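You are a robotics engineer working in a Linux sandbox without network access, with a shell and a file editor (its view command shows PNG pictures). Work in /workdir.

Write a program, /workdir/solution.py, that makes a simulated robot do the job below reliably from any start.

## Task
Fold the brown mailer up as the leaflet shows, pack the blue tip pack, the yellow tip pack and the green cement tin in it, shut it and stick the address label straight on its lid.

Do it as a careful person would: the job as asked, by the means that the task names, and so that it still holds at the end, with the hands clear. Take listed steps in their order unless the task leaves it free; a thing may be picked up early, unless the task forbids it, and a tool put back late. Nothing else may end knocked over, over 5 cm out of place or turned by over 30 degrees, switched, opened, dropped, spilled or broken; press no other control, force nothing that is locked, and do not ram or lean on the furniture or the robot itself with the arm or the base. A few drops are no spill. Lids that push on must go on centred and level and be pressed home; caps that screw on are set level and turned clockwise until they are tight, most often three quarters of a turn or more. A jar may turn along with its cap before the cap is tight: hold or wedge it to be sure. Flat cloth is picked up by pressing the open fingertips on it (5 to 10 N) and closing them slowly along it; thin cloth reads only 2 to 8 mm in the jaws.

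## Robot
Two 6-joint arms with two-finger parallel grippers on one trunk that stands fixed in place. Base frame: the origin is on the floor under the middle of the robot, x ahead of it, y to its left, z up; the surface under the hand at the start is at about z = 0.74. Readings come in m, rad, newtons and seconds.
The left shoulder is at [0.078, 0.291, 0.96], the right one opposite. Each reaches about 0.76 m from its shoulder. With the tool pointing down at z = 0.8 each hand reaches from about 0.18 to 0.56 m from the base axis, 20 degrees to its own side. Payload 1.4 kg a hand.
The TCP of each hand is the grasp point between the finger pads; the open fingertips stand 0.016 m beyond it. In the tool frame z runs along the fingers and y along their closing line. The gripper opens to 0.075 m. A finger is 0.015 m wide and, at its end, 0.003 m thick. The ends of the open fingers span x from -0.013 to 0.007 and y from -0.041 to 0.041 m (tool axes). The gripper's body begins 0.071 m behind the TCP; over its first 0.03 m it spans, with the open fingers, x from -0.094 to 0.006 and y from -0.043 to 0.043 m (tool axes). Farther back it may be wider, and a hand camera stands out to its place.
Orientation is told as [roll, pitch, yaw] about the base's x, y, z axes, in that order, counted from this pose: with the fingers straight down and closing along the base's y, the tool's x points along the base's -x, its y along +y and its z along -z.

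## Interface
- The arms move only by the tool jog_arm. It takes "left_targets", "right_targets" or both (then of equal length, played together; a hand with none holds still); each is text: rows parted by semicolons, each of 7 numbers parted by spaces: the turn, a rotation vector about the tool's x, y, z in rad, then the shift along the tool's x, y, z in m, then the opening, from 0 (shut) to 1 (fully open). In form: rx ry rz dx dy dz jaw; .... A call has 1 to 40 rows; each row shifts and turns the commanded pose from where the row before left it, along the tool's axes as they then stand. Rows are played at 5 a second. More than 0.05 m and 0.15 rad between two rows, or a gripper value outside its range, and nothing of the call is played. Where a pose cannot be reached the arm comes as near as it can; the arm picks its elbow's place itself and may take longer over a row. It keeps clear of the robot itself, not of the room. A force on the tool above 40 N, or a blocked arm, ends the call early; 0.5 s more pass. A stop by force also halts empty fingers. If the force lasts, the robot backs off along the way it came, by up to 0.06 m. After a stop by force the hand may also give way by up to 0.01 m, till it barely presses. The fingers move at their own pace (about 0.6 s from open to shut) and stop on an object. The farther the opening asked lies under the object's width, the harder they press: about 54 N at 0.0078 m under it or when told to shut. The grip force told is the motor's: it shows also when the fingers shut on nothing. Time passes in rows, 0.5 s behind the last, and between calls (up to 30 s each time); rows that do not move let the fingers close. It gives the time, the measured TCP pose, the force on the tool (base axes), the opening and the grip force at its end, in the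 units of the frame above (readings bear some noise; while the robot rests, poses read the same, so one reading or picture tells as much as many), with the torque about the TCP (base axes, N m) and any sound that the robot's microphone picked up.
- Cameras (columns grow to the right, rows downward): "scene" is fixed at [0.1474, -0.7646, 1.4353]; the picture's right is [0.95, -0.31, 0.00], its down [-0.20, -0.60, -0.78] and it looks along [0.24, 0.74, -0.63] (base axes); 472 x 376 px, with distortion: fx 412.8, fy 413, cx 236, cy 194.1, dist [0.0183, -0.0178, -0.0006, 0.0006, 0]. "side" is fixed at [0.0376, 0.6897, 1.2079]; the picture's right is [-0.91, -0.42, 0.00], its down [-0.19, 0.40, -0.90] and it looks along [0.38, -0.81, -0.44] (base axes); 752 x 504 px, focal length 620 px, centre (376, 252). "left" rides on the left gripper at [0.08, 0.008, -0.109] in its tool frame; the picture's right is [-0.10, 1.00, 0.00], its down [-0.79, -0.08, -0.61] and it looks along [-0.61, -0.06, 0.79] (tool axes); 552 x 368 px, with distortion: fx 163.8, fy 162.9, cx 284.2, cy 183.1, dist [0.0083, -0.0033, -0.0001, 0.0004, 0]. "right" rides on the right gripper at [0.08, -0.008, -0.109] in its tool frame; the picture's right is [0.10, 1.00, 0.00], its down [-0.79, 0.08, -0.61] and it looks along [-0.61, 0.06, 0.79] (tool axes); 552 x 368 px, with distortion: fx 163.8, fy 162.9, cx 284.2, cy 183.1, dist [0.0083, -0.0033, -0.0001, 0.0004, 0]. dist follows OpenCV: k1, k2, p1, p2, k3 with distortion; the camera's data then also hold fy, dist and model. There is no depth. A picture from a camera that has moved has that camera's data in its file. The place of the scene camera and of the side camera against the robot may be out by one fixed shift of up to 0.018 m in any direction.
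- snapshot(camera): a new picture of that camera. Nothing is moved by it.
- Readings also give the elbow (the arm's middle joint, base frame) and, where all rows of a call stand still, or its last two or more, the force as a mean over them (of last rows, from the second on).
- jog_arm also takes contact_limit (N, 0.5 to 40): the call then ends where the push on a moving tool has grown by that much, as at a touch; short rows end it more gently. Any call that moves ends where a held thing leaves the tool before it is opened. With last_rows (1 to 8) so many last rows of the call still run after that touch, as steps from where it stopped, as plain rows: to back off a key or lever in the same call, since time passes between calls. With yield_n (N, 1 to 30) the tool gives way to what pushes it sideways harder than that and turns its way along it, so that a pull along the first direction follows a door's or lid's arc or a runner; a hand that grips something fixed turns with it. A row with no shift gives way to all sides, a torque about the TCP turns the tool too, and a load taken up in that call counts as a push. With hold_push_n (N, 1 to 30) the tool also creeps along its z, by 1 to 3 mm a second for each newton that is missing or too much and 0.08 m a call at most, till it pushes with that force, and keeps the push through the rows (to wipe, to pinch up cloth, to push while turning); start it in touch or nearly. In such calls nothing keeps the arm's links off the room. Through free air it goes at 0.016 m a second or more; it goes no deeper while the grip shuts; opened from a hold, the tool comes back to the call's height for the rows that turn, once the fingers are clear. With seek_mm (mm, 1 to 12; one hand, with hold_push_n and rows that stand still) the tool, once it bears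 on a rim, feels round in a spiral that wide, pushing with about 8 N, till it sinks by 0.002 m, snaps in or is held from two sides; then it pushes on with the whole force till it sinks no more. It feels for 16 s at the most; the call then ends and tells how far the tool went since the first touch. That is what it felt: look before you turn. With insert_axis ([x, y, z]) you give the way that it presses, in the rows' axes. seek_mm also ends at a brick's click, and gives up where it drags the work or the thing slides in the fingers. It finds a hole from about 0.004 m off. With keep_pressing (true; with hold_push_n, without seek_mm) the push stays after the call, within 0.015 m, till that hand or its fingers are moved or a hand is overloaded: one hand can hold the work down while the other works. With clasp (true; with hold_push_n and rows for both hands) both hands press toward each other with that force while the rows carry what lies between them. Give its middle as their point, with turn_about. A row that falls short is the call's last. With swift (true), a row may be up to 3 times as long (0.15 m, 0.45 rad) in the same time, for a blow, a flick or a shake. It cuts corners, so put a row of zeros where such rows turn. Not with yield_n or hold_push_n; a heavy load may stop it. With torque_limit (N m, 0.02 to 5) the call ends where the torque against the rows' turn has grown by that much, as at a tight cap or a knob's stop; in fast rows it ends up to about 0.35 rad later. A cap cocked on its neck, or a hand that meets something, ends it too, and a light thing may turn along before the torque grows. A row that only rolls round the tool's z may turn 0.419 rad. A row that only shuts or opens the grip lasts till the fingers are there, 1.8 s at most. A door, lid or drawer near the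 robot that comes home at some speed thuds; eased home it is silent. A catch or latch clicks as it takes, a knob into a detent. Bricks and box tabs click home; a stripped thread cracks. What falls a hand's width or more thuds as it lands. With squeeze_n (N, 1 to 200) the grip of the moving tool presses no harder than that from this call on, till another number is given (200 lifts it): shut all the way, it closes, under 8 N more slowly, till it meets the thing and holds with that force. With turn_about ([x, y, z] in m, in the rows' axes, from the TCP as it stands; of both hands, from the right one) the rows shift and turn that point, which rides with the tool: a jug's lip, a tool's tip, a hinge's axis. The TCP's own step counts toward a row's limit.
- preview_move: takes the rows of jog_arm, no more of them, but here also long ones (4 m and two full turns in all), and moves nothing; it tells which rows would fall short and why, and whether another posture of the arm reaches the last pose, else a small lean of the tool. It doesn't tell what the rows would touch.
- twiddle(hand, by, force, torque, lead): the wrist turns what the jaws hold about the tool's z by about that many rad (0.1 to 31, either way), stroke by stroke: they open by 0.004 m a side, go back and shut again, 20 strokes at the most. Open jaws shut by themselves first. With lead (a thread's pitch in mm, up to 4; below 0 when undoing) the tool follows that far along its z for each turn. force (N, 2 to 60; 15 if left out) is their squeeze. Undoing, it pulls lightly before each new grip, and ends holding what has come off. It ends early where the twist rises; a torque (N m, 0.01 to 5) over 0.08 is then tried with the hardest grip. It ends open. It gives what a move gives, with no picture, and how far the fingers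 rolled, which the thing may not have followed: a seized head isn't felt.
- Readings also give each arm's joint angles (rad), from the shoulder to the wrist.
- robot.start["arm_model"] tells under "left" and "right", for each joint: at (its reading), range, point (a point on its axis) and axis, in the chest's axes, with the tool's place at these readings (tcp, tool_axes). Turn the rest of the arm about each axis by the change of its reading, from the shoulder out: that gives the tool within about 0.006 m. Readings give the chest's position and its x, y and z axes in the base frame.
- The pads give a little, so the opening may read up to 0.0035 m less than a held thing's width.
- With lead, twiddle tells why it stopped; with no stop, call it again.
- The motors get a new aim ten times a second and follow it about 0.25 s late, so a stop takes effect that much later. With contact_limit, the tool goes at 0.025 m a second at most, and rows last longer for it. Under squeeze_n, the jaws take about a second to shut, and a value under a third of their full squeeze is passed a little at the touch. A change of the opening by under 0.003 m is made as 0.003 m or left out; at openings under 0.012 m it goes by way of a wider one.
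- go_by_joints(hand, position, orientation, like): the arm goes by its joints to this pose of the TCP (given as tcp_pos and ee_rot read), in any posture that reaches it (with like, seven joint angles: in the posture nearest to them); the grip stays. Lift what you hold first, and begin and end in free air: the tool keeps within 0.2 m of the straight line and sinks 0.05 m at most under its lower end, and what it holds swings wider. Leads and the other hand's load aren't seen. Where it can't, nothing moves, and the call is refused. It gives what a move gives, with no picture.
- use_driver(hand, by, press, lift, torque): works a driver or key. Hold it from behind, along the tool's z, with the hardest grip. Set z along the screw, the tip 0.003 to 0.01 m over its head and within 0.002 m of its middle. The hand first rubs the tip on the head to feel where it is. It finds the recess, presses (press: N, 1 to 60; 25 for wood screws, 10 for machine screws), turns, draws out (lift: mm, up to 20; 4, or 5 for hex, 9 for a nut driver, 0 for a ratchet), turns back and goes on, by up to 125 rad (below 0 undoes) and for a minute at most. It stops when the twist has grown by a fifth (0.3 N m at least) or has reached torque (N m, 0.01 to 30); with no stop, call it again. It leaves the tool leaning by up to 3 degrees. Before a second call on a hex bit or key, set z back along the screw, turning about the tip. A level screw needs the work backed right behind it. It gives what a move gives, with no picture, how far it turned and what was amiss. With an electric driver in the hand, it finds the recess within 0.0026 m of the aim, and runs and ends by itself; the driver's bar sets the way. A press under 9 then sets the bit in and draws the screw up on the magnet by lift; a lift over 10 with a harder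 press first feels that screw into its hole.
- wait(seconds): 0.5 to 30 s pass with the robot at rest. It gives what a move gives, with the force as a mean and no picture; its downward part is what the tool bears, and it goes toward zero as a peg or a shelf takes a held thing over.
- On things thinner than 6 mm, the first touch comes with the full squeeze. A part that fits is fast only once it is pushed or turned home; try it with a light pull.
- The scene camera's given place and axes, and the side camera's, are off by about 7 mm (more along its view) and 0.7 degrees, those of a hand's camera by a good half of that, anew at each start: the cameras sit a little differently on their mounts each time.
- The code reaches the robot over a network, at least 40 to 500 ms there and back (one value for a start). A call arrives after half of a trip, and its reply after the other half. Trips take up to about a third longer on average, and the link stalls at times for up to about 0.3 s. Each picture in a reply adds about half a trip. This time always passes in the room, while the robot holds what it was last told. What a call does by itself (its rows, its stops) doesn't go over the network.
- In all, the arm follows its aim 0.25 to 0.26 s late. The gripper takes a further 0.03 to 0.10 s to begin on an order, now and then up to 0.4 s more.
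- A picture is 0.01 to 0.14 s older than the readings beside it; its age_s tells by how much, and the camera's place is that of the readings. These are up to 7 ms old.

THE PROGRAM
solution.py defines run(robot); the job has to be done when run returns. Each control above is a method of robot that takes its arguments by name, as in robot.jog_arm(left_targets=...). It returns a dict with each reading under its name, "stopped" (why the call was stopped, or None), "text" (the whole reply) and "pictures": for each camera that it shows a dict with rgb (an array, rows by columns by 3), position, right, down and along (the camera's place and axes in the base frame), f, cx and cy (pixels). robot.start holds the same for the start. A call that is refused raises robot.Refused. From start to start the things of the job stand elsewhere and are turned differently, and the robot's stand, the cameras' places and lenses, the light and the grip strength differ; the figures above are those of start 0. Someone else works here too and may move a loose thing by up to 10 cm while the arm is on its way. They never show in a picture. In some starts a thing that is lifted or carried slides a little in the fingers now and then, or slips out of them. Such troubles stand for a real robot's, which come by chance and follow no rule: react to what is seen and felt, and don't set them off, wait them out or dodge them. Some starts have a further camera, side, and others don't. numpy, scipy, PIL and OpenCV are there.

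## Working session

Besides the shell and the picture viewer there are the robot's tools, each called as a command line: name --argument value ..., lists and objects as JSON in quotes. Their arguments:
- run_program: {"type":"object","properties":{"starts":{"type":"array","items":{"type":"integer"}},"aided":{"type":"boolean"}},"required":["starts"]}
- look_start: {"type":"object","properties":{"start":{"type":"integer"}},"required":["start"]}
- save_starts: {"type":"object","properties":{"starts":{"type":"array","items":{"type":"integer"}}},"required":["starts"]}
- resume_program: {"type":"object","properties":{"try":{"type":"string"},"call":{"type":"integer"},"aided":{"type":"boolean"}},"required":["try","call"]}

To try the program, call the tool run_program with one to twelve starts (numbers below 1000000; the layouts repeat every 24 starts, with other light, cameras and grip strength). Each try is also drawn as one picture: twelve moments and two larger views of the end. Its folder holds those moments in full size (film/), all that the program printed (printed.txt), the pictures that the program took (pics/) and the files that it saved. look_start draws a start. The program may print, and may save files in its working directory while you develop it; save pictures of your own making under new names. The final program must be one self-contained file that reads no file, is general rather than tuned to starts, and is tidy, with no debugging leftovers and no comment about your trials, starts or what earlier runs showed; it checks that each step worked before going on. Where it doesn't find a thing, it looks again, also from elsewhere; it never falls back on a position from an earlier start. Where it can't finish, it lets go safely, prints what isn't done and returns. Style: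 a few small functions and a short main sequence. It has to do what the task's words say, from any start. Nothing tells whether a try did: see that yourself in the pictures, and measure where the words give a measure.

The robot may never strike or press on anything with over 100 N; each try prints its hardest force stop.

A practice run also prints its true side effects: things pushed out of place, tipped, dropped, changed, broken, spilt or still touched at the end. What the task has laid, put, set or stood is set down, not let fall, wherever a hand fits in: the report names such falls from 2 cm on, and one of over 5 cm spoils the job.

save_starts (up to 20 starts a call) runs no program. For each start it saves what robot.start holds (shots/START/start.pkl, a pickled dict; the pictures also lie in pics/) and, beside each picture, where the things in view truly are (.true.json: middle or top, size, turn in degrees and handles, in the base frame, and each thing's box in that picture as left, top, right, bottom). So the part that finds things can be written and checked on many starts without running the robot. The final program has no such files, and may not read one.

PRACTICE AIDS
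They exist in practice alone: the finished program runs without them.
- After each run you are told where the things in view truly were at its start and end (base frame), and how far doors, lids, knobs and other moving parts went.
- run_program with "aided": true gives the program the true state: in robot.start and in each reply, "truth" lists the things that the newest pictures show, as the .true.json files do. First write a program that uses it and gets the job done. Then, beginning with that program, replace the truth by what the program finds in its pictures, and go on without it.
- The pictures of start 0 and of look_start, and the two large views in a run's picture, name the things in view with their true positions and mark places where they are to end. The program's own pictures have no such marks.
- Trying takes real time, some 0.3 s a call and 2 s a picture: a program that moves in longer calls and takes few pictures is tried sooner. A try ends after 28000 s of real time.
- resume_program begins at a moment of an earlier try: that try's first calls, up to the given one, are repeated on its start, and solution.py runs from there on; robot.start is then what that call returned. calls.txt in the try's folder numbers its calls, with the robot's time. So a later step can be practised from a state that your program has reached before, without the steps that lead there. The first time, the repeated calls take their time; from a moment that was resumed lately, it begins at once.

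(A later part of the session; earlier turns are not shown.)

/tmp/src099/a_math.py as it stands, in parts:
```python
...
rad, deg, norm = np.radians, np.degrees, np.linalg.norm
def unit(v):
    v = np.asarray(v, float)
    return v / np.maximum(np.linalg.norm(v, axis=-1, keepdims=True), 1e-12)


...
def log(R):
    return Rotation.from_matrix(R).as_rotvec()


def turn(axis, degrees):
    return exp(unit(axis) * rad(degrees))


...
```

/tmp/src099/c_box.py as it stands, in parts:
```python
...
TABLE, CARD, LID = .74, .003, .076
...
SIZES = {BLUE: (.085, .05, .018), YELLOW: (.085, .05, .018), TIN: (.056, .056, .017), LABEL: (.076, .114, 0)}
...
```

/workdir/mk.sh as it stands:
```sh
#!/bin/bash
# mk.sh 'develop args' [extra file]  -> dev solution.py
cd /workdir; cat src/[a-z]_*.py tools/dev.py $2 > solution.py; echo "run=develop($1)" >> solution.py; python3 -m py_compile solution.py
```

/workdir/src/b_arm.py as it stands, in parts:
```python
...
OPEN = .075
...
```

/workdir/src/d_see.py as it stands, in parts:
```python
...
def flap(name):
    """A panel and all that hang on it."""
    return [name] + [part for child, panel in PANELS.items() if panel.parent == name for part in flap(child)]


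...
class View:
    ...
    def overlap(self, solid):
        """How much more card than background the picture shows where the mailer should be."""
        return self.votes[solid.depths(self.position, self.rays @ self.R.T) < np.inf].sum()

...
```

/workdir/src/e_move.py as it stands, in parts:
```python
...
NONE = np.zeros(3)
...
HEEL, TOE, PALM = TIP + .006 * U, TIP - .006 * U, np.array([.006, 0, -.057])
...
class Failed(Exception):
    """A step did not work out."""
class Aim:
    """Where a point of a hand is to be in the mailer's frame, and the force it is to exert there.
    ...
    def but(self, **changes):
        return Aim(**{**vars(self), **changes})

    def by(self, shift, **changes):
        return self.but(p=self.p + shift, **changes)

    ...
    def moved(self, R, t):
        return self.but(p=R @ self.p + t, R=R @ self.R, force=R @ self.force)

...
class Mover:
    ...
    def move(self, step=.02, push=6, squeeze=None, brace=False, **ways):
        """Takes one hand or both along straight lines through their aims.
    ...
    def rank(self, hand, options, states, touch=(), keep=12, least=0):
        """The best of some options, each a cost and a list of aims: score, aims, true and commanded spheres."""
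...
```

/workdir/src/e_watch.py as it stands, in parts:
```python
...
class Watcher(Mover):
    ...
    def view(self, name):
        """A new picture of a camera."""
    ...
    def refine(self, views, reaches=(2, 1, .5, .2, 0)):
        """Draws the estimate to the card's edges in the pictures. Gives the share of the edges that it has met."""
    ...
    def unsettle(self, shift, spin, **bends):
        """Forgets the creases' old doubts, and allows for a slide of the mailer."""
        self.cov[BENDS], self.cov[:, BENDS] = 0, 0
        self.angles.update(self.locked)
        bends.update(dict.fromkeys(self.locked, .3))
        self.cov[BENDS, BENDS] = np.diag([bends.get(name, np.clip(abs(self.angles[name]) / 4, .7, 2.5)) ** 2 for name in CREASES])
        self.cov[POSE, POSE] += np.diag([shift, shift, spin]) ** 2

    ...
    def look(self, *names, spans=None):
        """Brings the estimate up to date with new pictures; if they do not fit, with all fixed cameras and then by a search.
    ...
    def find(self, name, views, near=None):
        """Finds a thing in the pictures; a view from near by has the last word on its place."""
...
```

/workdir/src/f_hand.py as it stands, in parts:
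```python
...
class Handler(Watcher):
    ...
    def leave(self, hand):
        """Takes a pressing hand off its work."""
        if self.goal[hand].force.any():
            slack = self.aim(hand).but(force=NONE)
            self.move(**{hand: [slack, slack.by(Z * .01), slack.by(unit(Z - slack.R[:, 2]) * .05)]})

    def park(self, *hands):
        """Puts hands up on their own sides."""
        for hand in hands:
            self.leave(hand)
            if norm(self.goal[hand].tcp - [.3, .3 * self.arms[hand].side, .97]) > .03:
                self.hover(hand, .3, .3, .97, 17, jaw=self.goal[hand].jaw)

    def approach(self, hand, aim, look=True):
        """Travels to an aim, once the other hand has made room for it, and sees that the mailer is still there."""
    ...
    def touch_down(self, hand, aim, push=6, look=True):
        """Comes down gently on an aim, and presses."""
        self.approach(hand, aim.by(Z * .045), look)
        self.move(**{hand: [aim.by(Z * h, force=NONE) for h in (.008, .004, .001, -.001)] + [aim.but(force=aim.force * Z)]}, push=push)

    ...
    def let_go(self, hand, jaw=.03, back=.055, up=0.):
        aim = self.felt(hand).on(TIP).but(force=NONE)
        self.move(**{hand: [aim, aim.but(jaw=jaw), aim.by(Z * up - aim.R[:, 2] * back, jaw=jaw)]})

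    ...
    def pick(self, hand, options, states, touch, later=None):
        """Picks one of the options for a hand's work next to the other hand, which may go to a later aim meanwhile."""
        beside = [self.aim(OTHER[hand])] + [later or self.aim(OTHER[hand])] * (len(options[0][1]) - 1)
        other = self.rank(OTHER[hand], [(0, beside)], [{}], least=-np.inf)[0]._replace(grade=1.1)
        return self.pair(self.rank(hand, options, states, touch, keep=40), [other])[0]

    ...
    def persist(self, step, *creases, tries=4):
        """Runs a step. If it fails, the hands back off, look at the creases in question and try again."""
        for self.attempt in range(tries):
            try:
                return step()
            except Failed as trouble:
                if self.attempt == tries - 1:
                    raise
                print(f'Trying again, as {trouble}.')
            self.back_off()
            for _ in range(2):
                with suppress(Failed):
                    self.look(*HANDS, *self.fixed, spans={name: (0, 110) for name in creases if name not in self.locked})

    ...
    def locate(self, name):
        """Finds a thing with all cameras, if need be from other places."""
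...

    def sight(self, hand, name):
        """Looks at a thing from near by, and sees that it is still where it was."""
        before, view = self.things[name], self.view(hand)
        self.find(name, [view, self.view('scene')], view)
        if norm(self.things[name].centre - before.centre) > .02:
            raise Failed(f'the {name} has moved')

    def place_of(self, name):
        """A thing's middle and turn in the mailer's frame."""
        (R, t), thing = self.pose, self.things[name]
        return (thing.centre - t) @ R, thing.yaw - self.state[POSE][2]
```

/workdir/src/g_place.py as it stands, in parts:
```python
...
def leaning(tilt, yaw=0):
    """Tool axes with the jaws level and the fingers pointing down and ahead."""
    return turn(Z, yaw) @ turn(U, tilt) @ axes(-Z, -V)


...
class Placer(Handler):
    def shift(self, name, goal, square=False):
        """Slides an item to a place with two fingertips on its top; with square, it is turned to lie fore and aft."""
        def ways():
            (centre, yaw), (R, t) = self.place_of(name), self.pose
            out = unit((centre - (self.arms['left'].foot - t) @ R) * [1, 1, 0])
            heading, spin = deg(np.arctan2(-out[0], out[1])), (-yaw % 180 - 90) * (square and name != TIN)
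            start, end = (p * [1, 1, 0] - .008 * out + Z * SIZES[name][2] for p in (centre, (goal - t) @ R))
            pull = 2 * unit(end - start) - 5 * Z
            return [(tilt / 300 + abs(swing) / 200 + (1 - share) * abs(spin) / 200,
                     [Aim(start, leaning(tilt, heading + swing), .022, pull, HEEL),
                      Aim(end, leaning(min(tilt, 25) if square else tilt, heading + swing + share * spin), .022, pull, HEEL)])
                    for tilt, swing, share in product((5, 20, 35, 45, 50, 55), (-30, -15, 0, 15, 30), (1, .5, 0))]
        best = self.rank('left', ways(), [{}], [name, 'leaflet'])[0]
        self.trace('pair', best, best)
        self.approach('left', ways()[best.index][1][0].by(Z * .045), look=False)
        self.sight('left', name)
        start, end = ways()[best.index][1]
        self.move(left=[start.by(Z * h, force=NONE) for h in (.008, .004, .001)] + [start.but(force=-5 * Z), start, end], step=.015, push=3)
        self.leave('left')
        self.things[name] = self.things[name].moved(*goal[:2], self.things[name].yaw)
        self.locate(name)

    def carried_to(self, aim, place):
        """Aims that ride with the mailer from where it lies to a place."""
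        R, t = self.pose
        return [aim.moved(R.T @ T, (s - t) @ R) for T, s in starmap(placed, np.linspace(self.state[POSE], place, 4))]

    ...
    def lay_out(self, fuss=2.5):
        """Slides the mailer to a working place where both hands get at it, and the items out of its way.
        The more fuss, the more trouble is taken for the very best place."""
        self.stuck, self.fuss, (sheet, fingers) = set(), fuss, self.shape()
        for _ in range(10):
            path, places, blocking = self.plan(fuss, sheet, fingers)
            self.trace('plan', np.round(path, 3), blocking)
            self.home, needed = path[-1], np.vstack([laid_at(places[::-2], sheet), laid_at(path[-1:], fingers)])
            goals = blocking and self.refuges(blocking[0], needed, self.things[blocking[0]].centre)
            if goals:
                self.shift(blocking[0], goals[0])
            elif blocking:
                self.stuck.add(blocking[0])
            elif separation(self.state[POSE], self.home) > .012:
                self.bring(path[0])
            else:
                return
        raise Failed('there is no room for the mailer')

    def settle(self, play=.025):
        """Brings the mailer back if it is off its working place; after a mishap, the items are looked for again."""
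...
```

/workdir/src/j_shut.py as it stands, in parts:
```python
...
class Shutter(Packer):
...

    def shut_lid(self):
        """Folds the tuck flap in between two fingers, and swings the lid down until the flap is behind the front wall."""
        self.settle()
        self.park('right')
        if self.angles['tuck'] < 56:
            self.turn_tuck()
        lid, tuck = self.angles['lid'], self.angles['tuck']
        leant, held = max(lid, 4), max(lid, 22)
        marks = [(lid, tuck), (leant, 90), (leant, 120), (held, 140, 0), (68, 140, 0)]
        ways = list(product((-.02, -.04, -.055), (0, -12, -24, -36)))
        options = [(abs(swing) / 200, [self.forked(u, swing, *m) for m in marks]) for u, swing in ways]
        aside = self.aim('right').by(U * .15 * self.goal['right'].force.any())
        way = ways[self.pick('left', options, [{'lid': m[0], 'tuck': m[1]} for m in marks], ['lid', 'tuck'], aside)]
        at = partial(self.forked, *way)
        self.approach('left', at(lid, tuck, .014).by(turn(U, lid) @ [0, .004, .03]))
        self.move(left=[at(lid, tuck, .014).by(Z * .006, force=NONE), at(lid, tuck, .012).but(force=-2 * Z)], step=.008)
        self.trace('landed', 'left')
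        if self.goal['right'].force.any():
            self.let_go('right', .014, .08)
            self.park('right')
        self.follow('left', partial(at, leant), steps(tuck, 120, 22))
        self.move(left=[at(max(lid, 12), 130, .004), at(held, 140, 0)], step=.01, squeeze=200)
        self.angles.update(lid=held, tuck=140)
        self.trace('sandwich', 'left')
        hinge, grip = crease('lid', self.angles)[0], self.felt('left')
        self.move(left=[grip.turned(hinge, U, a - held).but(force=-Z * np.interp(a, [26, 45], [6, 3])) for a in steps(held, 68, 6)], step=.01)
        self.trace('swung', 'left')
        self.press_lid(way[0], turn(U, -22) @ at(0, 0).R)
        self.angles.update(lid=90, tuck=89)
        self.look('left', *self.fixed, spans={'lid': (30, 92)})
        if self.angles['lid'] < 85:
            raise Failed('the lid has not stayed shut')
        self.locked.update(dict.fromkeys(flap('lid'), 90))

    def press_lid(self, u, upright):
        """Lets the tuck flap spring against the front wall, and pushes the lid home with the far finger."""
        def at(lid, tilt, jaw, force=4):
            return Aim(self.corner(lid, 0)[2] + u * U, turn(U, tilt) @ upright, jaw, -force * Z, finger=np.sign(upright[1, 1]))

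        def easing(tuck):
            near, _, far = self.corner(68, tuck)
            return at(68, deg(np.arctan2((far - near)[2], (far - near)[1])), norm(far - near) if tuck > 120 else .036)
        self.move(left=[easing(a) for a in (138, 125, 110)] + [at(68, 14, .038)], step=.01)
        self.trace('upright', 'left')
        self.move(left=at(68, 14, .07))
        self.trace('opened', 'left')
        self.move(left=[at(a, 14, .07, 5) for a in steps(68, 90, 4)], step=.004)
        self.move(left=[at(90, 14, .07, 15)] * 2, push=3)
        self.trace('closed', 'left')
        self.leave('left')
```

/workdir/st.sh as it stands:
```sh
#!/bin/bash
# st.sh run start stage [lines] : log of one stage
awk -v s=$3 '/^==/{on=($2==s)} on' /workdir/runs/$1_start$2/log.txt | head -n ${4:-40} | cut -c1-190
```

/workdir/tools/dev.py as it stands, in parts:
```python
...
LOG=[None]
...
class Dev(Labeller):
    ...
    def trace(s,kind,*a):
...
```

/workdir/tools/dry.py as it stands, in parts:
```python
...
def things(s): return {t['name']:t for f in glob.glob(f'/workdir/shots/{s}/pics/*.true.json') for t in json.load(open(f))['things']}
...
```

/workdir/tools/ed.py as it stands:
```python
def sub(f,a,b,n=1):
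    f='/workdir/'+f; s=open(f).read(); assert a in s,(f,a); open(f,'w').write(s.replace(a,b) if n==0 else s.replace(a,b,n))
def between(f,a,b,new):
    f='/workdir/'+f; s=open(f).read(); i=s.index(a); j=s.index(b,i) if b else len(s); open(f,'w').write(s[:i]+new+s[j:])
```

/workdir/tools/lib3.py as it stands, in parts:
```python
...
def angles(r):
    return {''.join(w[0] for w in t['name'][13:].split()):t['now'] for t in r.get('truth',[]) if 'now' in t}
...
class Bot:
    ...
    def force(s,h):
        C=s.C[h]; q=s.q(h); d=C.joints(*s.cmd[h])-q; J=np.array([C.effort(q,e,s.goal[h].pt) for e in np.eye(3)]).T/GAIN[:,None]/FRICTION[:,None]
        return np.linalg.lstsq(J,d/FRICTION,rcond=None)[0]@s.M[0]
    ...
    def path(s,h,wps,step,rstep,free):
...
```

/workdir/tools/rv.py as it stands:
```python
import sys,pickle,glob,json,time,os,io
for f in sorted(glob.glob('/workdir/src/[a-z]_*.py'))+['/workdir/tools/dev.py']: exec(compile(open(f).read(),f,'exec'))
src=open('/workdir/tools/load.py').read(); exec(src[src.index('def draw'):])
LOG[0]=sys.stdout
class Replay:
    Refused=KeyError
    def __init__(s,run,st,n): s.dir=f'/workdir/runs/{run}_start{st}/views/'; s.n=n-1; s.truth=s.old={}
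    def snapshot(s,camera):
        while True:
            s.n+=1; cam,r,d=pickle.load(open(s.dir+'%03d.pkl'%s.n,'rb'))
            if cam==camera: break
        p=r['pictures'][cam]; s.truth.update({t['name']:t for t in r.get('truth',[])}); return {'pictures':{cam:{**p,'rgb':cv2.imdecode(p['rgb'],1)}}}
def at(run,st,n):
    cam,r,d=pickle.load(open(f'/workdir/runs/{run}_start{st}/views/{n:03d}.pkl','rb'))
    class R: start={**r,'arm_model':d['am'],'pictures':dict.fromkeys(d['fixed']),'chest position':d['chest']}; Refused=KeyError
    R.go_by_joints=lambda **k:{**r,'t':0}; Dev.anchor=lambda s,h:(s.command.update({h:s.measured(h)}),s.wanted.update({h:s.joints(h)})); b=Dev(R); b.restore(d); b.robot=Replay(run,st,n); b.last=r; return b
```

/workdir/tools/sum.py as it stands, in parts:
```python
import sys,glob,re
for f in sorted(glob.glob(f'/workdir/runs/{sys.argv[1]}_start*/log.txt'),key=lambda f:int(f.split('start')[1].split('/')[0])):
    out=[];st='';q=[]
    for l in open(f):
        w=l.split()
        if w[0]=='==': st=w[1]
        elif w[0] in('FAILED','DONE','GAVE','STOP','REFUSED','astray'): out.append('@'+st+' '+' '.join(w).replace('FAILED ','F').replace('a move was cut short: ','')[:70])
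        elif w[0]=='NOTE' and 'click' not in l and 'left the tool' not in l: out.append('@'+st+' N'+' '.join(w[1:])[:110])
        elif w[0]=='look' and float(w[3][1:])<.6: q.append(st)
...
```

```bash
cd /workdir && ./st.sh 122 65 18 70 | cut -c1-165 | head -36; ./st.sh 118 50 18 70 | cut -c1-165 | tail -6;  grep -h "LI[0-9]*(" runs/118_start50/log.txt | tail -4 | cut -c1-120; ./st.sh 118 48 3 12 | cut -c1-130
```

```text
== 18 shut_lid call 547 t 1017.2
  pair 12 0 0.19 [104 81 10 159] 0.30 [224 244 25 200] [142]
  look 550 r q0.76 n153 [397 -4] -89.6 err[1 0] 0.4 
  pinch 551 r [56 64 216] d[-1 0 -1] F[1 0 1] w2.1 | [390 -4 742] -90 tilt0 rw90
  pair 11 0 0.36 [93 81 18 286] 0.20 [222 245 -4 179] [75]
  look 555 l q0.92 n130 [397 -5] -90.1 err[0 -1] -0.2 
  follow 165 l [-39 53 150] d[1 7 11] F[2 5 -2] w29.9 | [389 -4 742] -89 tilt1 lw172 rw90
  over 565 l [-39 53 150] d[1 7 11] F[2 5 -2] w29.9 | [389 -4 742] -89 tilt1 lw172 rw90
  look 570 lrs q0.92 n321 [397 -5] -89.4 err[1 0] -0.4 lw93(94)
  NOTE 571 stopped in row 23 (right hand): the arm was blocked; the commanded pose is now the measured one
  anchor 572 left [0 0 0] 1.1
  anchor 573 right [-1 1 -3] 2.1
  FAILED 573 a move was cut short: stopped in row 23 (right hand): the arm was blocked; the commanded pose is now the measured one
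  astray 575 r [84 -19 193] d[1 -1 -2] F[-1 2 -1] w25.3 | [407 -3 741] -89 tilt0 lw94 rw90 TU39
  anchor 577 right [0 0 0] 1.7
  look 583 lrsS q0.94 n820 [415 -4] -89.4 err[1 -1] -0.4 LI1 TU37(39)
  look 587 lrsS q0.95 n841 [415 -4] -89.4 err[1 -1] -0.5 
  pair 7 0 0.28 [105 101 11 121] 0.45 [238 123 185 382] [318]
  look 589 r q0.78 n161 [413 -3] -88.8 err[0 0] 0.1 
  pinch 590 r [58 34 209] d[1 1 -1] F[0 0 0] w2.1 | [407 -3 741] -89 tilt0 lw94 rw90 TU38
  turned 593 r [57 40 188] d[0 -1 0] F[-1 2 -9] w2.1 | [406 -4 742] -89 tilt0 lw94 rw90 TU75
  look 597 lrs q0.91 n423 [415 -4] -88.7 err[2 0] 0.2 TU74(75)
  pair 8 0 0.51 [80 23 9 278] 0.42 [107 103 -6 82] [64]
  look 599 l q0.79 n129 [414 -4] -89.1 err[1 1] -0.2 
  landed 600 l [-55 17 196] d[0 -1 2] F[0 0 -3] w40.0 | [406 -4 742] -89 tilt0 lw94 rw90 TU76
  follow 120 l [-57 14 164] d[-2 -6 -2] F[0 1 -4] w43.0 | [406 -4 741] -89 tilt0 lw94 LI8 rw90 TU119
  sandwich 608 l [-55 4 147] d[0 0 3] F[0 1 -6] w24.2 | [407 -4 741] -89 tilt0 lw94 LI20 rw90 TU141
  swung 610 l [-55 -32 83] d[0 -1 -4] F[0 -1 -2] w24.4 | [407 -4 741] -89 tilt0 lw94 LI69 rw90 TU139
  upright 612 l [-56 -22 99] d[-1 -3 -9] F[0 -1 -1] w38.9 | [408 -4 741] -89 tilt0 lw94 LI74 rw90 TU102
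  opened 614 l [-56 -22 99] d[-1 -4 -8] F[0 -1 -1] w69.9 | [401 -3 741] -87 tilt0 lw94 LI72 rw90 TU103
  closed 617 l [-57 -27 74] d[-2 -2 -3] F[0 0 -14] w70.2 | [401 -3 741] -86 tilt0 lw94 LI91 rw90 TU88
  look 622 lsS q0.96 n440 [408 -4] -86.5 err[1 -1] -0.6 LI85(91) TU91(88)
  FAILED 622 the lid has not stayed shut
  look 628 lrsS q0.96 n661 [409 -4] -86.3 err[1 -1] -0.4 LI85(91)
  look 632 lrsS q0.95 n661 [409 -4] -86.4 err[1 -1] -0.4 LI85(91)
  pair 0 0 0.19 [-16 -27 -2 263] 0.38 [241 123 187 218] [151]
  sandwich 587 l [-55 2 147] d[0 -3 4] F[0 1 -7] w23.8 | [393 -15 741] -86 tilt0 lw84 LI21 rw90 TU140
  swung 589 l [-56 -34 82] d[-1 -1 -4] F[0 0 -2] w23.9 | [393 -15 741] -87 tilt0 lw89 LI70 rw90 TU137
  upright 591 l [-54 -21 100] d[1 -2 -8] F[0 -1 -2] w39.0 | [396 -15 741] -87 tilt0 lw89 LI73 rw90 TU102
  opened 593 l [-55 -20 100] d[0 -2 -8] F[0 -1 -1] w70.5 | [389 -15 741] -84 tilt0 lw89 LI71 rw90 TU104
  closed 596 l [-54 -25 74] d[1 0 -3] F[0 -1 -14] w70.7 | [389 -15 741] -84 tilt0 lw89 LI91 rw90 TU88
  look 601 lsS q0.95 n341 [389 -16] -84.2 err[1 1] 0.4 LI90(91) TU89(88) lw84(89)
  look 575 lrs q0.94 n323 [394 -15] -86.6 err[2 1] 0.1 LI2(3) TU79(80)
  look 601 lsS q0.95 n341 [389 -16] -84.2 err[1 1] 0.4 LI90(91) TU89(88) lw84(89)
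== 3 lay_out call 53 t 66.9
  plan 0.393,-0.108,-72 0.395,-0.010,-90 ytp
  pair 6 6 0.64 [45 97 1000 90] 0.64 [45 97 1000 90] [99]
  found ytp 0.49 [384 222] 100 err [3 1] -0.2
  found ytp 0.56 [487 234] 99 err [2 0] -0.9
  plan 0.393,-0.108,-72 0.395,-0.010,-90 ytp
  pair 6 6 0.63 [45 201 1000 90] 0.63 [45 201 1000 90] [99]
  found ytp 0.51 [488 235] 100 err [3 0] 0.4
  found ytp 0.56 [487 234] 99 err [3 -1] -1.2
  plan 0.393,-0.108,-72 0.395,-0.010,-90 ytp
  pair 6 6 0.63 [45 200 1000 91] 0.63 [45 200 1000 91] [99]
  found ytp 0.52 [488 233] 100 err [4 -1] -0.1
```

```bash
cd /workdir && cat > /tmp/t.py <<'E'
exec(open('/workdir/tools/rv.py').read())
LOG[0]=open('/dev/null','w')
for d in sorted(glob.glob('/workdir/runs/1[012]*_start*')):
    run,st=d.split('/')[-1].split('_start')
    if not os.path.exists(d+'/log.txt') or int(run)<112: continue
    L=[l.split() for l in open(d+'/log.txt')]
    for i,w in enumerate(L):
        if w[0]=='closed' and L[i+1][0]=='look':
            n=int(L[i+1][1])-len(L[i+1][2])+1
            b=at(run,int(st),n); vs=[b.view(c) for c in ('left',*b.fixed)]
            b.angles.update(lid=90,tuck=89); b.locked.update(dict.fromkeys(flap('lid'),90)); b.unsettle(.004,1.5); q=b.refine(vs)
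            print(run,st,'q%.2f'%q,' | '.join(v.name+' '+' '.join('%.0f'%(b.overlap([v],lid=a)-b.overlap([v])) for a in (85,80,70)) for v in vs))
E
python3 /tmp/t.py; sed -n 134,176p src/d_see.py | cut -c1-170 | head -12
```

```text
118 48 q0.92 left -1 -20 -65 | scene 0 0 0 | side -3 -15 -42
118 50 q0.95 left 2 -15 -54 | scene 0 -1 -8 | side 0 -3 -27
118 52 q0.95 left 1 -16 -62 | scene -0 -6 -17 | side 0 -5 -12
118 53 q0.96 left 0 -16 -60 | scene 0 0 0 | side 0 -4 -20
122 60 q0.95 left 3 -12 -50 | scene 1 -6 -31 | side 1 -1 -13
122 65 q0.97 left 2 -13 -55 | scene -1 0 -2 | side 0 -5 -18
    def overlap(self, solid):
        """How much more card than background the picture shows where the mailer should be."""
        return self.votes[solid.depths(self.position, self.rays @ self.R.T) < np.inf].sum()

    def rim(self, solid):
        """The mailer's edges that stand against the background: panels, points, and the outward way across the ray."""
        R = solid.turns[RIM_PANEL]
        points, normals, faces = apply(R, RIM_POINT) + solid.shifts[RIM_PANEL], apply(R, RIM_NORMAL), R[..., 2]
        rays = points - self.position
        out = unit(np.cross(np.cross(faces, normals), rays))
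        out *= np.sign(dot(out, normals))[:, None]
        outmost = faces * (np.sign(dot(out, faces)) * CARD / 2)[:, None]
```

```bash
cd /workdir && cat > /tmp/e.py <<'E'
from ed import *
between('src/g_place.py',"    def shift(self","    def carried_to",'''    def handles(self, name, goal, square):
        """Ways to slide an item to a place: with two fingertips on its top or, if it is too far for that, between the fingers."""
        (centre, yaw), (R, t) = self.place_of(name), self.pose
        out, start, end = (p * [1, 1, 0] for p in (centre - (self.arms['left'].foot - t) @ R, centre, (goal - t) @ R))
        heading, spin = deg(np.arctan2(-out[0], out[1])), (-yaw % 180 - 90) * (square and name != TIN)
        top, pull = Z * SIZES[name][2] - .008 * unit(out), 2 * unit(end - start) - 5 * Z
        for tilt, swing, share in product((5, 20, 35), (-30, -15, 0, 15, 30), (1, .5, 0)):
            yield tilt / 300 + abs(swing) / 200 + (1 - share) * abs(spin) / 200, [
                Aim(start + top, leaning(tilt, heading + swing), .022, pull, HEEL),
                Aim(end + top, leaning(min(tilt, 25) if square else tilt, heading + swing + share * spin), .022, pull, HEEL)]
        along, end_of = (heading, .008 * V) if name == TIN else (heading + (yaw - heading) % 180 - 90, .024 * V)
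        for tilt, skew, share in product((35, 42, 48, 53), (-25, 0, 25), (1, .5, 0)):
            last = (along + skew) * (1 - share)
            yield .4 + abs(skew) / 100 + abs(last) / 300, [
                Aim(start - turn(Z, along) @ end_of + .01 * Z, leaning(tilt, along + skew), OPEN),
                Aim(end - turn(Z, last) @ end_of + .01 * Z, leaning(tilt, last), OPEN)]

    def shift(self, name, goal, square=False):
        """Slides an item to a place; with square, it is turned to lie fore and aft."""
        ways = list(self.handles(name, goal, square))
        best = self.rank('left', ways, [{}], [name, 'leaflet'])[0]
        self.trace('pair', best, best)
        self.approach('left', ways[best.index][1][0].by(Z * .045), look=False)
        self.sight('left', name)
        start, end = list(self.handles(name, goal, square))[best.index][1]
        if start.force.any():
            self.move(left=[start.by(Z * h, force=NONE) for h in (.008, .004, .001)] + [start.but(force=-5 * Z), start, end], step=.015, push=3)
            self.leave('left')
        else:
            jaw = SIZES[name][1] - .012
            self.move(left=[start.by(Z * .004), start] + [start.but(jaw=jaw)] * 5, step=.008, squeeze=10)
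            self.trace('pinch', 'left')
            self.move(left=[end.by(Z * .002, jaw=jaw), end.but(jaw=jaw)], step=.008)
            self.let_go('left', OPEN, .02, .045)
        self.things[name] = self.things[name].moved(*goal[:2], self.things[name].yaw)
        self.locate(name)

''')
sub('src/g_place.py',"""            if goals:
""","""            if goals and norm(goals[0] - self.things[blocking[0]].centre) > .005:
""")
between('src/j_shut.py',"    def shut_lid(self):","        if self.angles['tuck'] < 56:",'''    def shut_lid(self):
        self.settle()
        self.park('right')
        if self.angles['lid'] < 60:
            self.tuck_in()
        else:
            stands = self.stands('left', [(0, (-.03, -.02))], height=LID)
            self.touch_down('left', stands[self.pick('left', stands, [{'lid': 90}], ['lid'])][1][0].but(force=-15 * Z), push=3)
        self.leave('left')
        self.angles.update(lid=90, tuck=89)
        self.look('left', *self.fixed, spans={'lid': (30, 80)})
        if self.angles['lid'] < 82:
            raise Failed('the lid has not stayed shut')
        self.locked.update(dict.fromkeys(flap('lid'), 90))
        self.angles.update(self.locked)

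    def tuck_in(self):
        """Folds the tuck flap in between two fingers, and swings the lid down until the flap is behind the front wall."""
''')
between('src/j_shut.py',"""        self.angles.update(lid=90, tuck=89)
        self.look('left', *self.fixed, spans={'lid': (30, 92)})""","\n    def press_lid","")
sub('src/j_shut.py',"""        self.trace('closed', 'left')
        self.leave('left')""","""        self.trace('closed', 'left')""")
sub('src/f_hand.py',"spans={name: (0, 110) for name","spans={name: (0, 90 if name == 'lid' else 110) for name")
E
PYTHONPATH=tools python3 /tmp/e.py; ./mk.sh "source='122',stage=15,tries=3,peek=1,fine=tuple(range(16,22))"; grep -h "== 16" runs/122_start{55,62}/log.txt
```

```text
== 16 pack blue tip pack call 430 t 678.7
== 16 pack green cement tin call 461 t 838.2
```

resume_program --try "122_start62" --call 461 --aided true

```text
start 62: the program ran to its end; ended at 917 s after 46 calls; force stops 0; side effects: none; picture: runs/125_start62/film.png
truly, at the start (base frame, m): brown mailer middle [0.392, 0.033, 0.741], turned -65.0 degrees; blue tip pack middle [0.456, 0.353, 0.749], turned 115.0 degrees; brown mailer inside top [0.396, 0.035, 0.743], turned -65.0 degrees; yellow tip pack middle [0.653, 0.332, 0.749], turned -21.0 degrees; green cement tin middle [0.76, 0.339, 0.748], turned -170.0 degrees; address label middle [0.599, -0.198, 0.815], turned -81.0 degrees; white dye bottle middle [0.385, -0.48, 0.782], turned -90.0 degrees; brown mailer left inner wall middle [0.303, 0.228, 0.741], turned to 0.0 degrees (shut 90.0, open 0.0); brown mailer left wall top middle [0.319, 0.192, 0.741], turned to 0.0 degrees (shut 90.0, open 0.0); brown mailer left outer wall middle [0.336, 0.156, 0.741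], turned to -0.0 degrees (shut 90.0, open 0.0); brown polish tin middle [0.385, -0.57, 0.757], turned 90.0 degrees; brown mailer left back ear middle [0.425, 0.181, 0.741], turned to 0.0 degrees (shut 90.0, open 0.0); dauber brush middle [0.495, -0.48, 0.778], turned 90.0 degrees; brown mailer left lid wing middle [0.512, 0.214, 0.741], turned to 0.0 degrees (shut 90.0, open 0.0); brown mailer left front ear middle [0.259, 0.105, 0.741], turned to -0.0 degrees (shut 90.0, open 0.0); black polish lid middle [0.495, -0.57, 0.747], turned 90.0 degrees
truly, at the end (base frame, m): brown mailer middle [0.405, -0.002, 0.741], turned -88.0 degrees; blue tip pack middle [0.407, -0.034, 0.752], turned -177.0 degrees; brown mailer inside top [0.409, -0.002, 0.743], turned -88.0 degrees; yellow tip pack middle [0.404, 0.035, 0.752], turned 2.0 degrees; green cement tin middle [0.774, 0.337, 0.749], turned 166.0 degrees; address label middle [0.599, -0.198, 0.815], turned -81.0 degrees; brown mailer front wall middle [0.348, -0.004, 0.778], turned to 89.2 degrees (shut 90.0, open 0.0); brown mailer lid middle [0.463, 0.0, 0.869], turned to 0.1 degrees (shut 90.0, open 0.0); brown mailer left wall top middle [0.401, 0.093, 0.814], turned to 90.7 degrees (shut 90.0, open 0.0); brown mailer right wall top middle [0.408, -0.097, 0.814], turned to 92.0 degrees (shut 90.0, open 0.0); brown mailer back wall middle [0.462, 0.0, 0.778], turned to 89.2 degrees (shut 90.0, open 0.0); brown mailer left inner wall middle [0.401, 0.089, 0.778], turned to 88.7 degrees (shut 90.0, open 0.0); brown mailer right front ear middle [0.377, -0.098, 0.777], turned to 89.5 degrees (shut 90.0, open 0.0); brown mailer right inner wall middle [0.408, -0.093, 0.778], turned to 87.5 degrees (shut 90.0, open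 0.0); brown mailer left outer wall middle [0.401, 0.096, 0.778], turned to 89.6 degrees (shut 90.0, open 0.0); brown mailer right outer wall middle [0.409, -0.101, 0.778], turned to 89.6 degrees (shut 90.0, open 0.0)
truly, parts that move: brown mailer left inner wall turns from 90 (shut) to 0 (open) degrees: 0 at the start, 0 to 138.3 on the way, 88.7 at the end; brown mailer left wall top turns from 90 (shut) to 0 (open) degrees: 0 at the start, -1.6 to 94.9 on the way, 90.7 at the end; brown mailer left outer wall turns from 90 (shut) to 0 (open) degrees: -0 at the start, -0 to 90.4 on the way, 89.6 at the end; brown mailer left back ear turns from 90 (shut) to 0 (open) degrees: 0 at the start, 0 to 172 on the way, 89.5 at the end; brown mailer left lid wing turns from 90 (shut) to 0 (open) degrees: 0 at the start, 0 to 0.6 on the way, 0.5 at the end; brown mailer left front ear turns from 90 (shut) to 0 (open) degrees: -0 at the start, -5.1 to 155.9 on the way, 89.5 at the end; brown mailer right front ear turns from 90 (shut) to 0 (open) degrees: -0 at the start, -5.9 to 156.8 on the way, 89.5 at the end; brown mailer right inner wall turns from 90 (shut) to 0 (open) degrees: 0 at the start, 0 to 138.9 on the way, 87.5 at the end
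Trying again, as the left hand cannot reach.
Trying again, as the left hand cannot reach.
FAILED at stage 16 the left hand cannot reach
```

```bash
cd /workdir && python3 tools/sum.py 125; ./st.sh 125 62 16 14 | cut -c1-130; grep -h "label \|slip" runs/125*/log.txt
```

```text
125_start62 @16 F475 the left hand cannot reach; @16 N476 left hand out of reach, approached as far as the arm can: row 4 (row 4: the arm would meet the robot's bod; @16 F492 the left hand cannot reach; @16 F507 the left hand cannot reach; @16 GAVE UP 
== 16 pack green cement tin call 461 t 838.5
  found gct 0.52 [759 343] 0 err [0 1] -9.7
  pair 75 75 0.12 [2 35 53 349] 0.12 [2 35 53 349] [99]
  found gct 0.25 [755 343] 0 err [-5 1] -9.7
  pinch 468 l [-324 357 12] d[0 1 2] F[0 0 0] w45.0 | [405 -2 741] -88 tilt0 
  found gct 0.42 [773 342] 0 err [0 1] 14.3
  FAILED 475 the left hand cannot reach
  NOTE 476 left hand out of reach, approached as far as the arm can: row 4 (row 4: the arm would meet the robot's body; short by 0
  anchor 477 left [0 0 0] 1.0
  anchor 478 right [0 0 0] 2.0
  look 483 lrsS q0.95 n645 [405 0] -87.6 err[1 -1] 0.7 
  look 487 lrsS q0.95 n645 [405 0] -87.6 err[1 -1] 0.7 
  pair 53 0 0.67 [112 79 15 195] 0.46 [238 125 183 142] [126]
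  inside green cement tin 0.00011261261261261261
```

```bash
cd /workdir && cat > /tmp/e.py <<'E'
from ed import *
sub('src/f_hand.py','''    def sight(self, hand, name):
        """Looks at a thing from near by, and sees that it is still where it was."""
        before, view = self.things[name], self.view(hand)
        self.find(name, [view, self.view('scene')], view)''','''    def sight(self, hand, name, closely=True):
        """Looks at a thing from near by, and sees that it is still where it was."""
        before, view = self.things[name], self.view(hand)
        self.find(name, [view, self.view('scene')], view if closely else None)''')
sub('src/g_place.py',"""        self.sight('left', name)
        start, end = list""","""        self.sight('left', name, closely=False)
        start, end = list""")
sub('src/g_place.py',"(heading, .008 * V) if name == TIN","(heading, NONE) if name == TIN")
sub('src/g_place.py',"product((35, 42, 48, 53), (-25","product((35, 42, 48, 52, 55), (-25")
sub('src/g_place.py',"end_of + .01 * Z","end_of + .012 * Z",0)
sub('src/g_place.py',"[name, 'leaflet'])[0]","[name, 'leaflet'], least=-.06)[0]")
E
PYTHONPATH=tools python3 /tmp/e.py; ./mk.sh "source='122',stage=15,tries=3,peek=1,fine=tuple(range(16,22))"; grep "NOTE 476" runs/125_start62/log.txt; sed -n '/^47[0-7] /p' runs/125_start62/calls.txt | cut -c1-100;  grep -n -A12 "def put_back" src/f_hand.py | head -1
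```

```text
  NOTE 476 left hand out of reach, approached as far as the arm can: row 4 (row 4: the arm would meet the robot's body; short by 0.003 m and 0.0 rad)
470 866.1 s jog_arm
471 868.9 s jog_arm
472 871.3 s jog_arm
473 871.7 s snapshot
474 872.2 s snapshot
475 872.6 s snapshot
476 875.2 s jog_arm
477 876.2 s go_by_joints
105:    def put_back(self):
```

resume_program --try "122_start62" --call 461 --aided true

```text
start 62: the program ran to its end; ended at 1180 s after 188 calls; force stops 0; side effects: none; picture: runs/126_start62/film.png
truly, at the start (base frame, m): brown mailer middle [0.392, 0.033, 0.741], turned -65.0 degrees; blue tip pack middle [0.456, 0.353, 0.749], turned 115.0 degrees; brown mailer inside top [0.396, 0.035, 0.743], turned -65.0 degrees; yellow tip pack middle [0.653, 0.332, 0.749], turned -21.0 degrees; green cement tin middle [0.76, 0.339, 0.748], turned -170.0 degrees; address label middle [0.599, -0.198, 0.815], turned -81.0 degrees; white dye bottle middle [0.385, -0.48, 0.782], turned -90.0 degrees; brown mailer left inner wall middle [0.303, 0.228, 0.741], turned to 0.0 degrees (shut 90.0, open 0.0); brown mailer left wall top middle [0.319, 0.192, 0.741], turned to 0.0 degrees (shut 90.0, open 0.0); brown mailer left outer wall middle [0.336, 0.156, 0.741], turned to -0.0 degrees (shut 90.0, open 0.0); brown polish tin middle [0.385, -0.57, 0.757], turned 90.0 degrees; brown mailer left back ear middle [0.425, 0.181, 0.741], turned to 0.0 degrees (shut 90.0, open 0.0); dauber brush middle [0.495, -0.48, 0.778], turned 90.0 degrees; brown mailer left lid wing middle [0.512, 0.214, 0.741], turned to 0.0 degrees (shut 90.0, open 0.0); brown mailer left front ear middle [0.259, 0.105, 0.741], turned to -0.0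 degrees (shut 90.0, open 0.0); black polish lid middle [0.495, -0.57, 0.747], turned 90.0 degrees
truly, at the end (base frame, m): address label middle [0.408, -0.023, 0.814], turned -92.0 degrees; brown mailer right wall top middle [0.403, -0.098, 0.814], turned to 91.8 degrees (shut 90.0, open 0.0); brown mailer left wall top middle [0.411, 0.092, 0.815], turned to 89.5 degrees (shut 90.0, open 0.0); white dye bottle middle [0.385, -0.48, 0.782], turned -90.0 degrees; brown mailer right front ear middle [0.371, -0.097, 0.777], turned to 89.5 degrees (shut 90.0, open 0.0); brown mailer right outer wall middle [0.403, -0.101, 0.778], turned to 89.6 degrees (shut 90.0, open 0.0); brown mailer left outer wall middle [0.411, 0.095, 0.778], turned to 89.6 degrees (shut 90.0, open 0.0); brown mailer right lid wing middle [0.405, -0.09, 0.785], turned to 89.5 degrees (shut 90.0, open 0.0); brown mailer right inner wall middle [0.403, -0.094, 0.778], turned to 87.6 degrees (shut 90.0, open 0.0); brown mailer left inner wall middle [0.411, 0.088, 0.779], turned to 89.9 degrees (shut 90.0, open 0.0); dauber brush middle [0.495, -0.48, 0.778], turned 90.0 degrees; brown mailer lid middle [0.407, -0.003, 0.812], turned to 91.4 degrees (shut 90.0, open 0.0); brown polish tin middle [0.385, -0.57, 0.757], turned 90.0 degrees; brown mailer front wall middle [0.35, -0.001, 0.778], turned to 89.3 degrees (shut 90.0, open 0.0); brown mailer tuck flap middle [0.353, -0.001, 0.777], turned to 88.3 degrees (shut 90.0, open 0.0); brown mailer back wall middle [0.463, -0.005, 0.778], turned to 91.0 degrees (shut 90.0, open 0.0)
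truly, parts that move: brown mailer left inner wall turns from 90 (shut) to 0 (open) degrees: 0 at the start, 0 to 89.9 on the way, 89.9 at the end; brown mailer left wall top turns from 90 (shut) to 0 (open) degrees: 0 at the start, 0 to 90.7 on the way, 89.5 at the end; brown mailer left outer wall turns from 90 (shut) to 0 (open) degrees: -0 at the start, -0 to 89.9 on the way, 89.6 at the end; brown mailer left back ear turns from 90 (shut) to 0 (open) degrees: 0 at the start, 0 to 89.5 on the way, 89.5 at the end; brown mailer left lid wing turns from 90 (shut) to 0 (open) degrees: 0 at the start, 0 to 166.3 on the way, 90.2 at the end; brown mailer left front ear turns from 90 (shut) to 0 (open) degrees: -0 at the start, -0 to 89.5 on the way, 89.5 at the end; brown mailer front wall turns from 90 (shut) to 0 (open) degrees: 89.2 at the start, 89.2 to 89.5 on the way, 89.3 at the end; brown mailer lid turns from 90 (shut) to 0 (open) degrees: 0.1 at the start, -0.4 to 91.4 on the way, 91.4 at the end
```

```bash
cd /workdir && python3 tools/sum.py 126; ./st.sh 126 62 16 10 | cut -c1-130; grep -h "  label \|slip" runs/126*/log.txt
```

```text
126_start62 @22 DONE 1178.7 
== 16 pack green cement tin call 461 t 838.5
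  found gct 0.54 [760 343] 0 err [0 1] -9.7
  pair 84 84 0.08 [-1 42 53 347] 0.08 [-1 42 53 347] [99]
  found gct 0.25 [756 344] 0 err [-4 1] -9.7
  pinch 468 l [-324 366 12] d[1 0 0] F[0 0 0] w54.3 | [405 -2 741] -88 tilt0 
  found gct 0.39 [395 225] 0 err [-2 1] -10.7
  found gct 0.45 [398 224] 0 err [2 0] -10.7
  pinch 479 l [-223 2 5] d[-1 0 -2] F[0 -1 2] w54.5 | [405 -2 741] -88 tilt0 
  look 483 l q0.94 n218 [405 0] -87.6 err[0 -1] 0.7 
  pinch 483 l [-205 -32 101] d[-3 -1 -4] F[-1 -1 4] w54.5 | [405 -2 741] -88 tilt0 
  slip [ 0.25 -3.44 -0.56 10.07] 984.7201
  label [20.2  2.3  0.2] 2068.1719
```

```bash
cd /workdir; ./mk.sh "peek=1,fine=tuple(range(12,22))"
```

```text
(no output)
```

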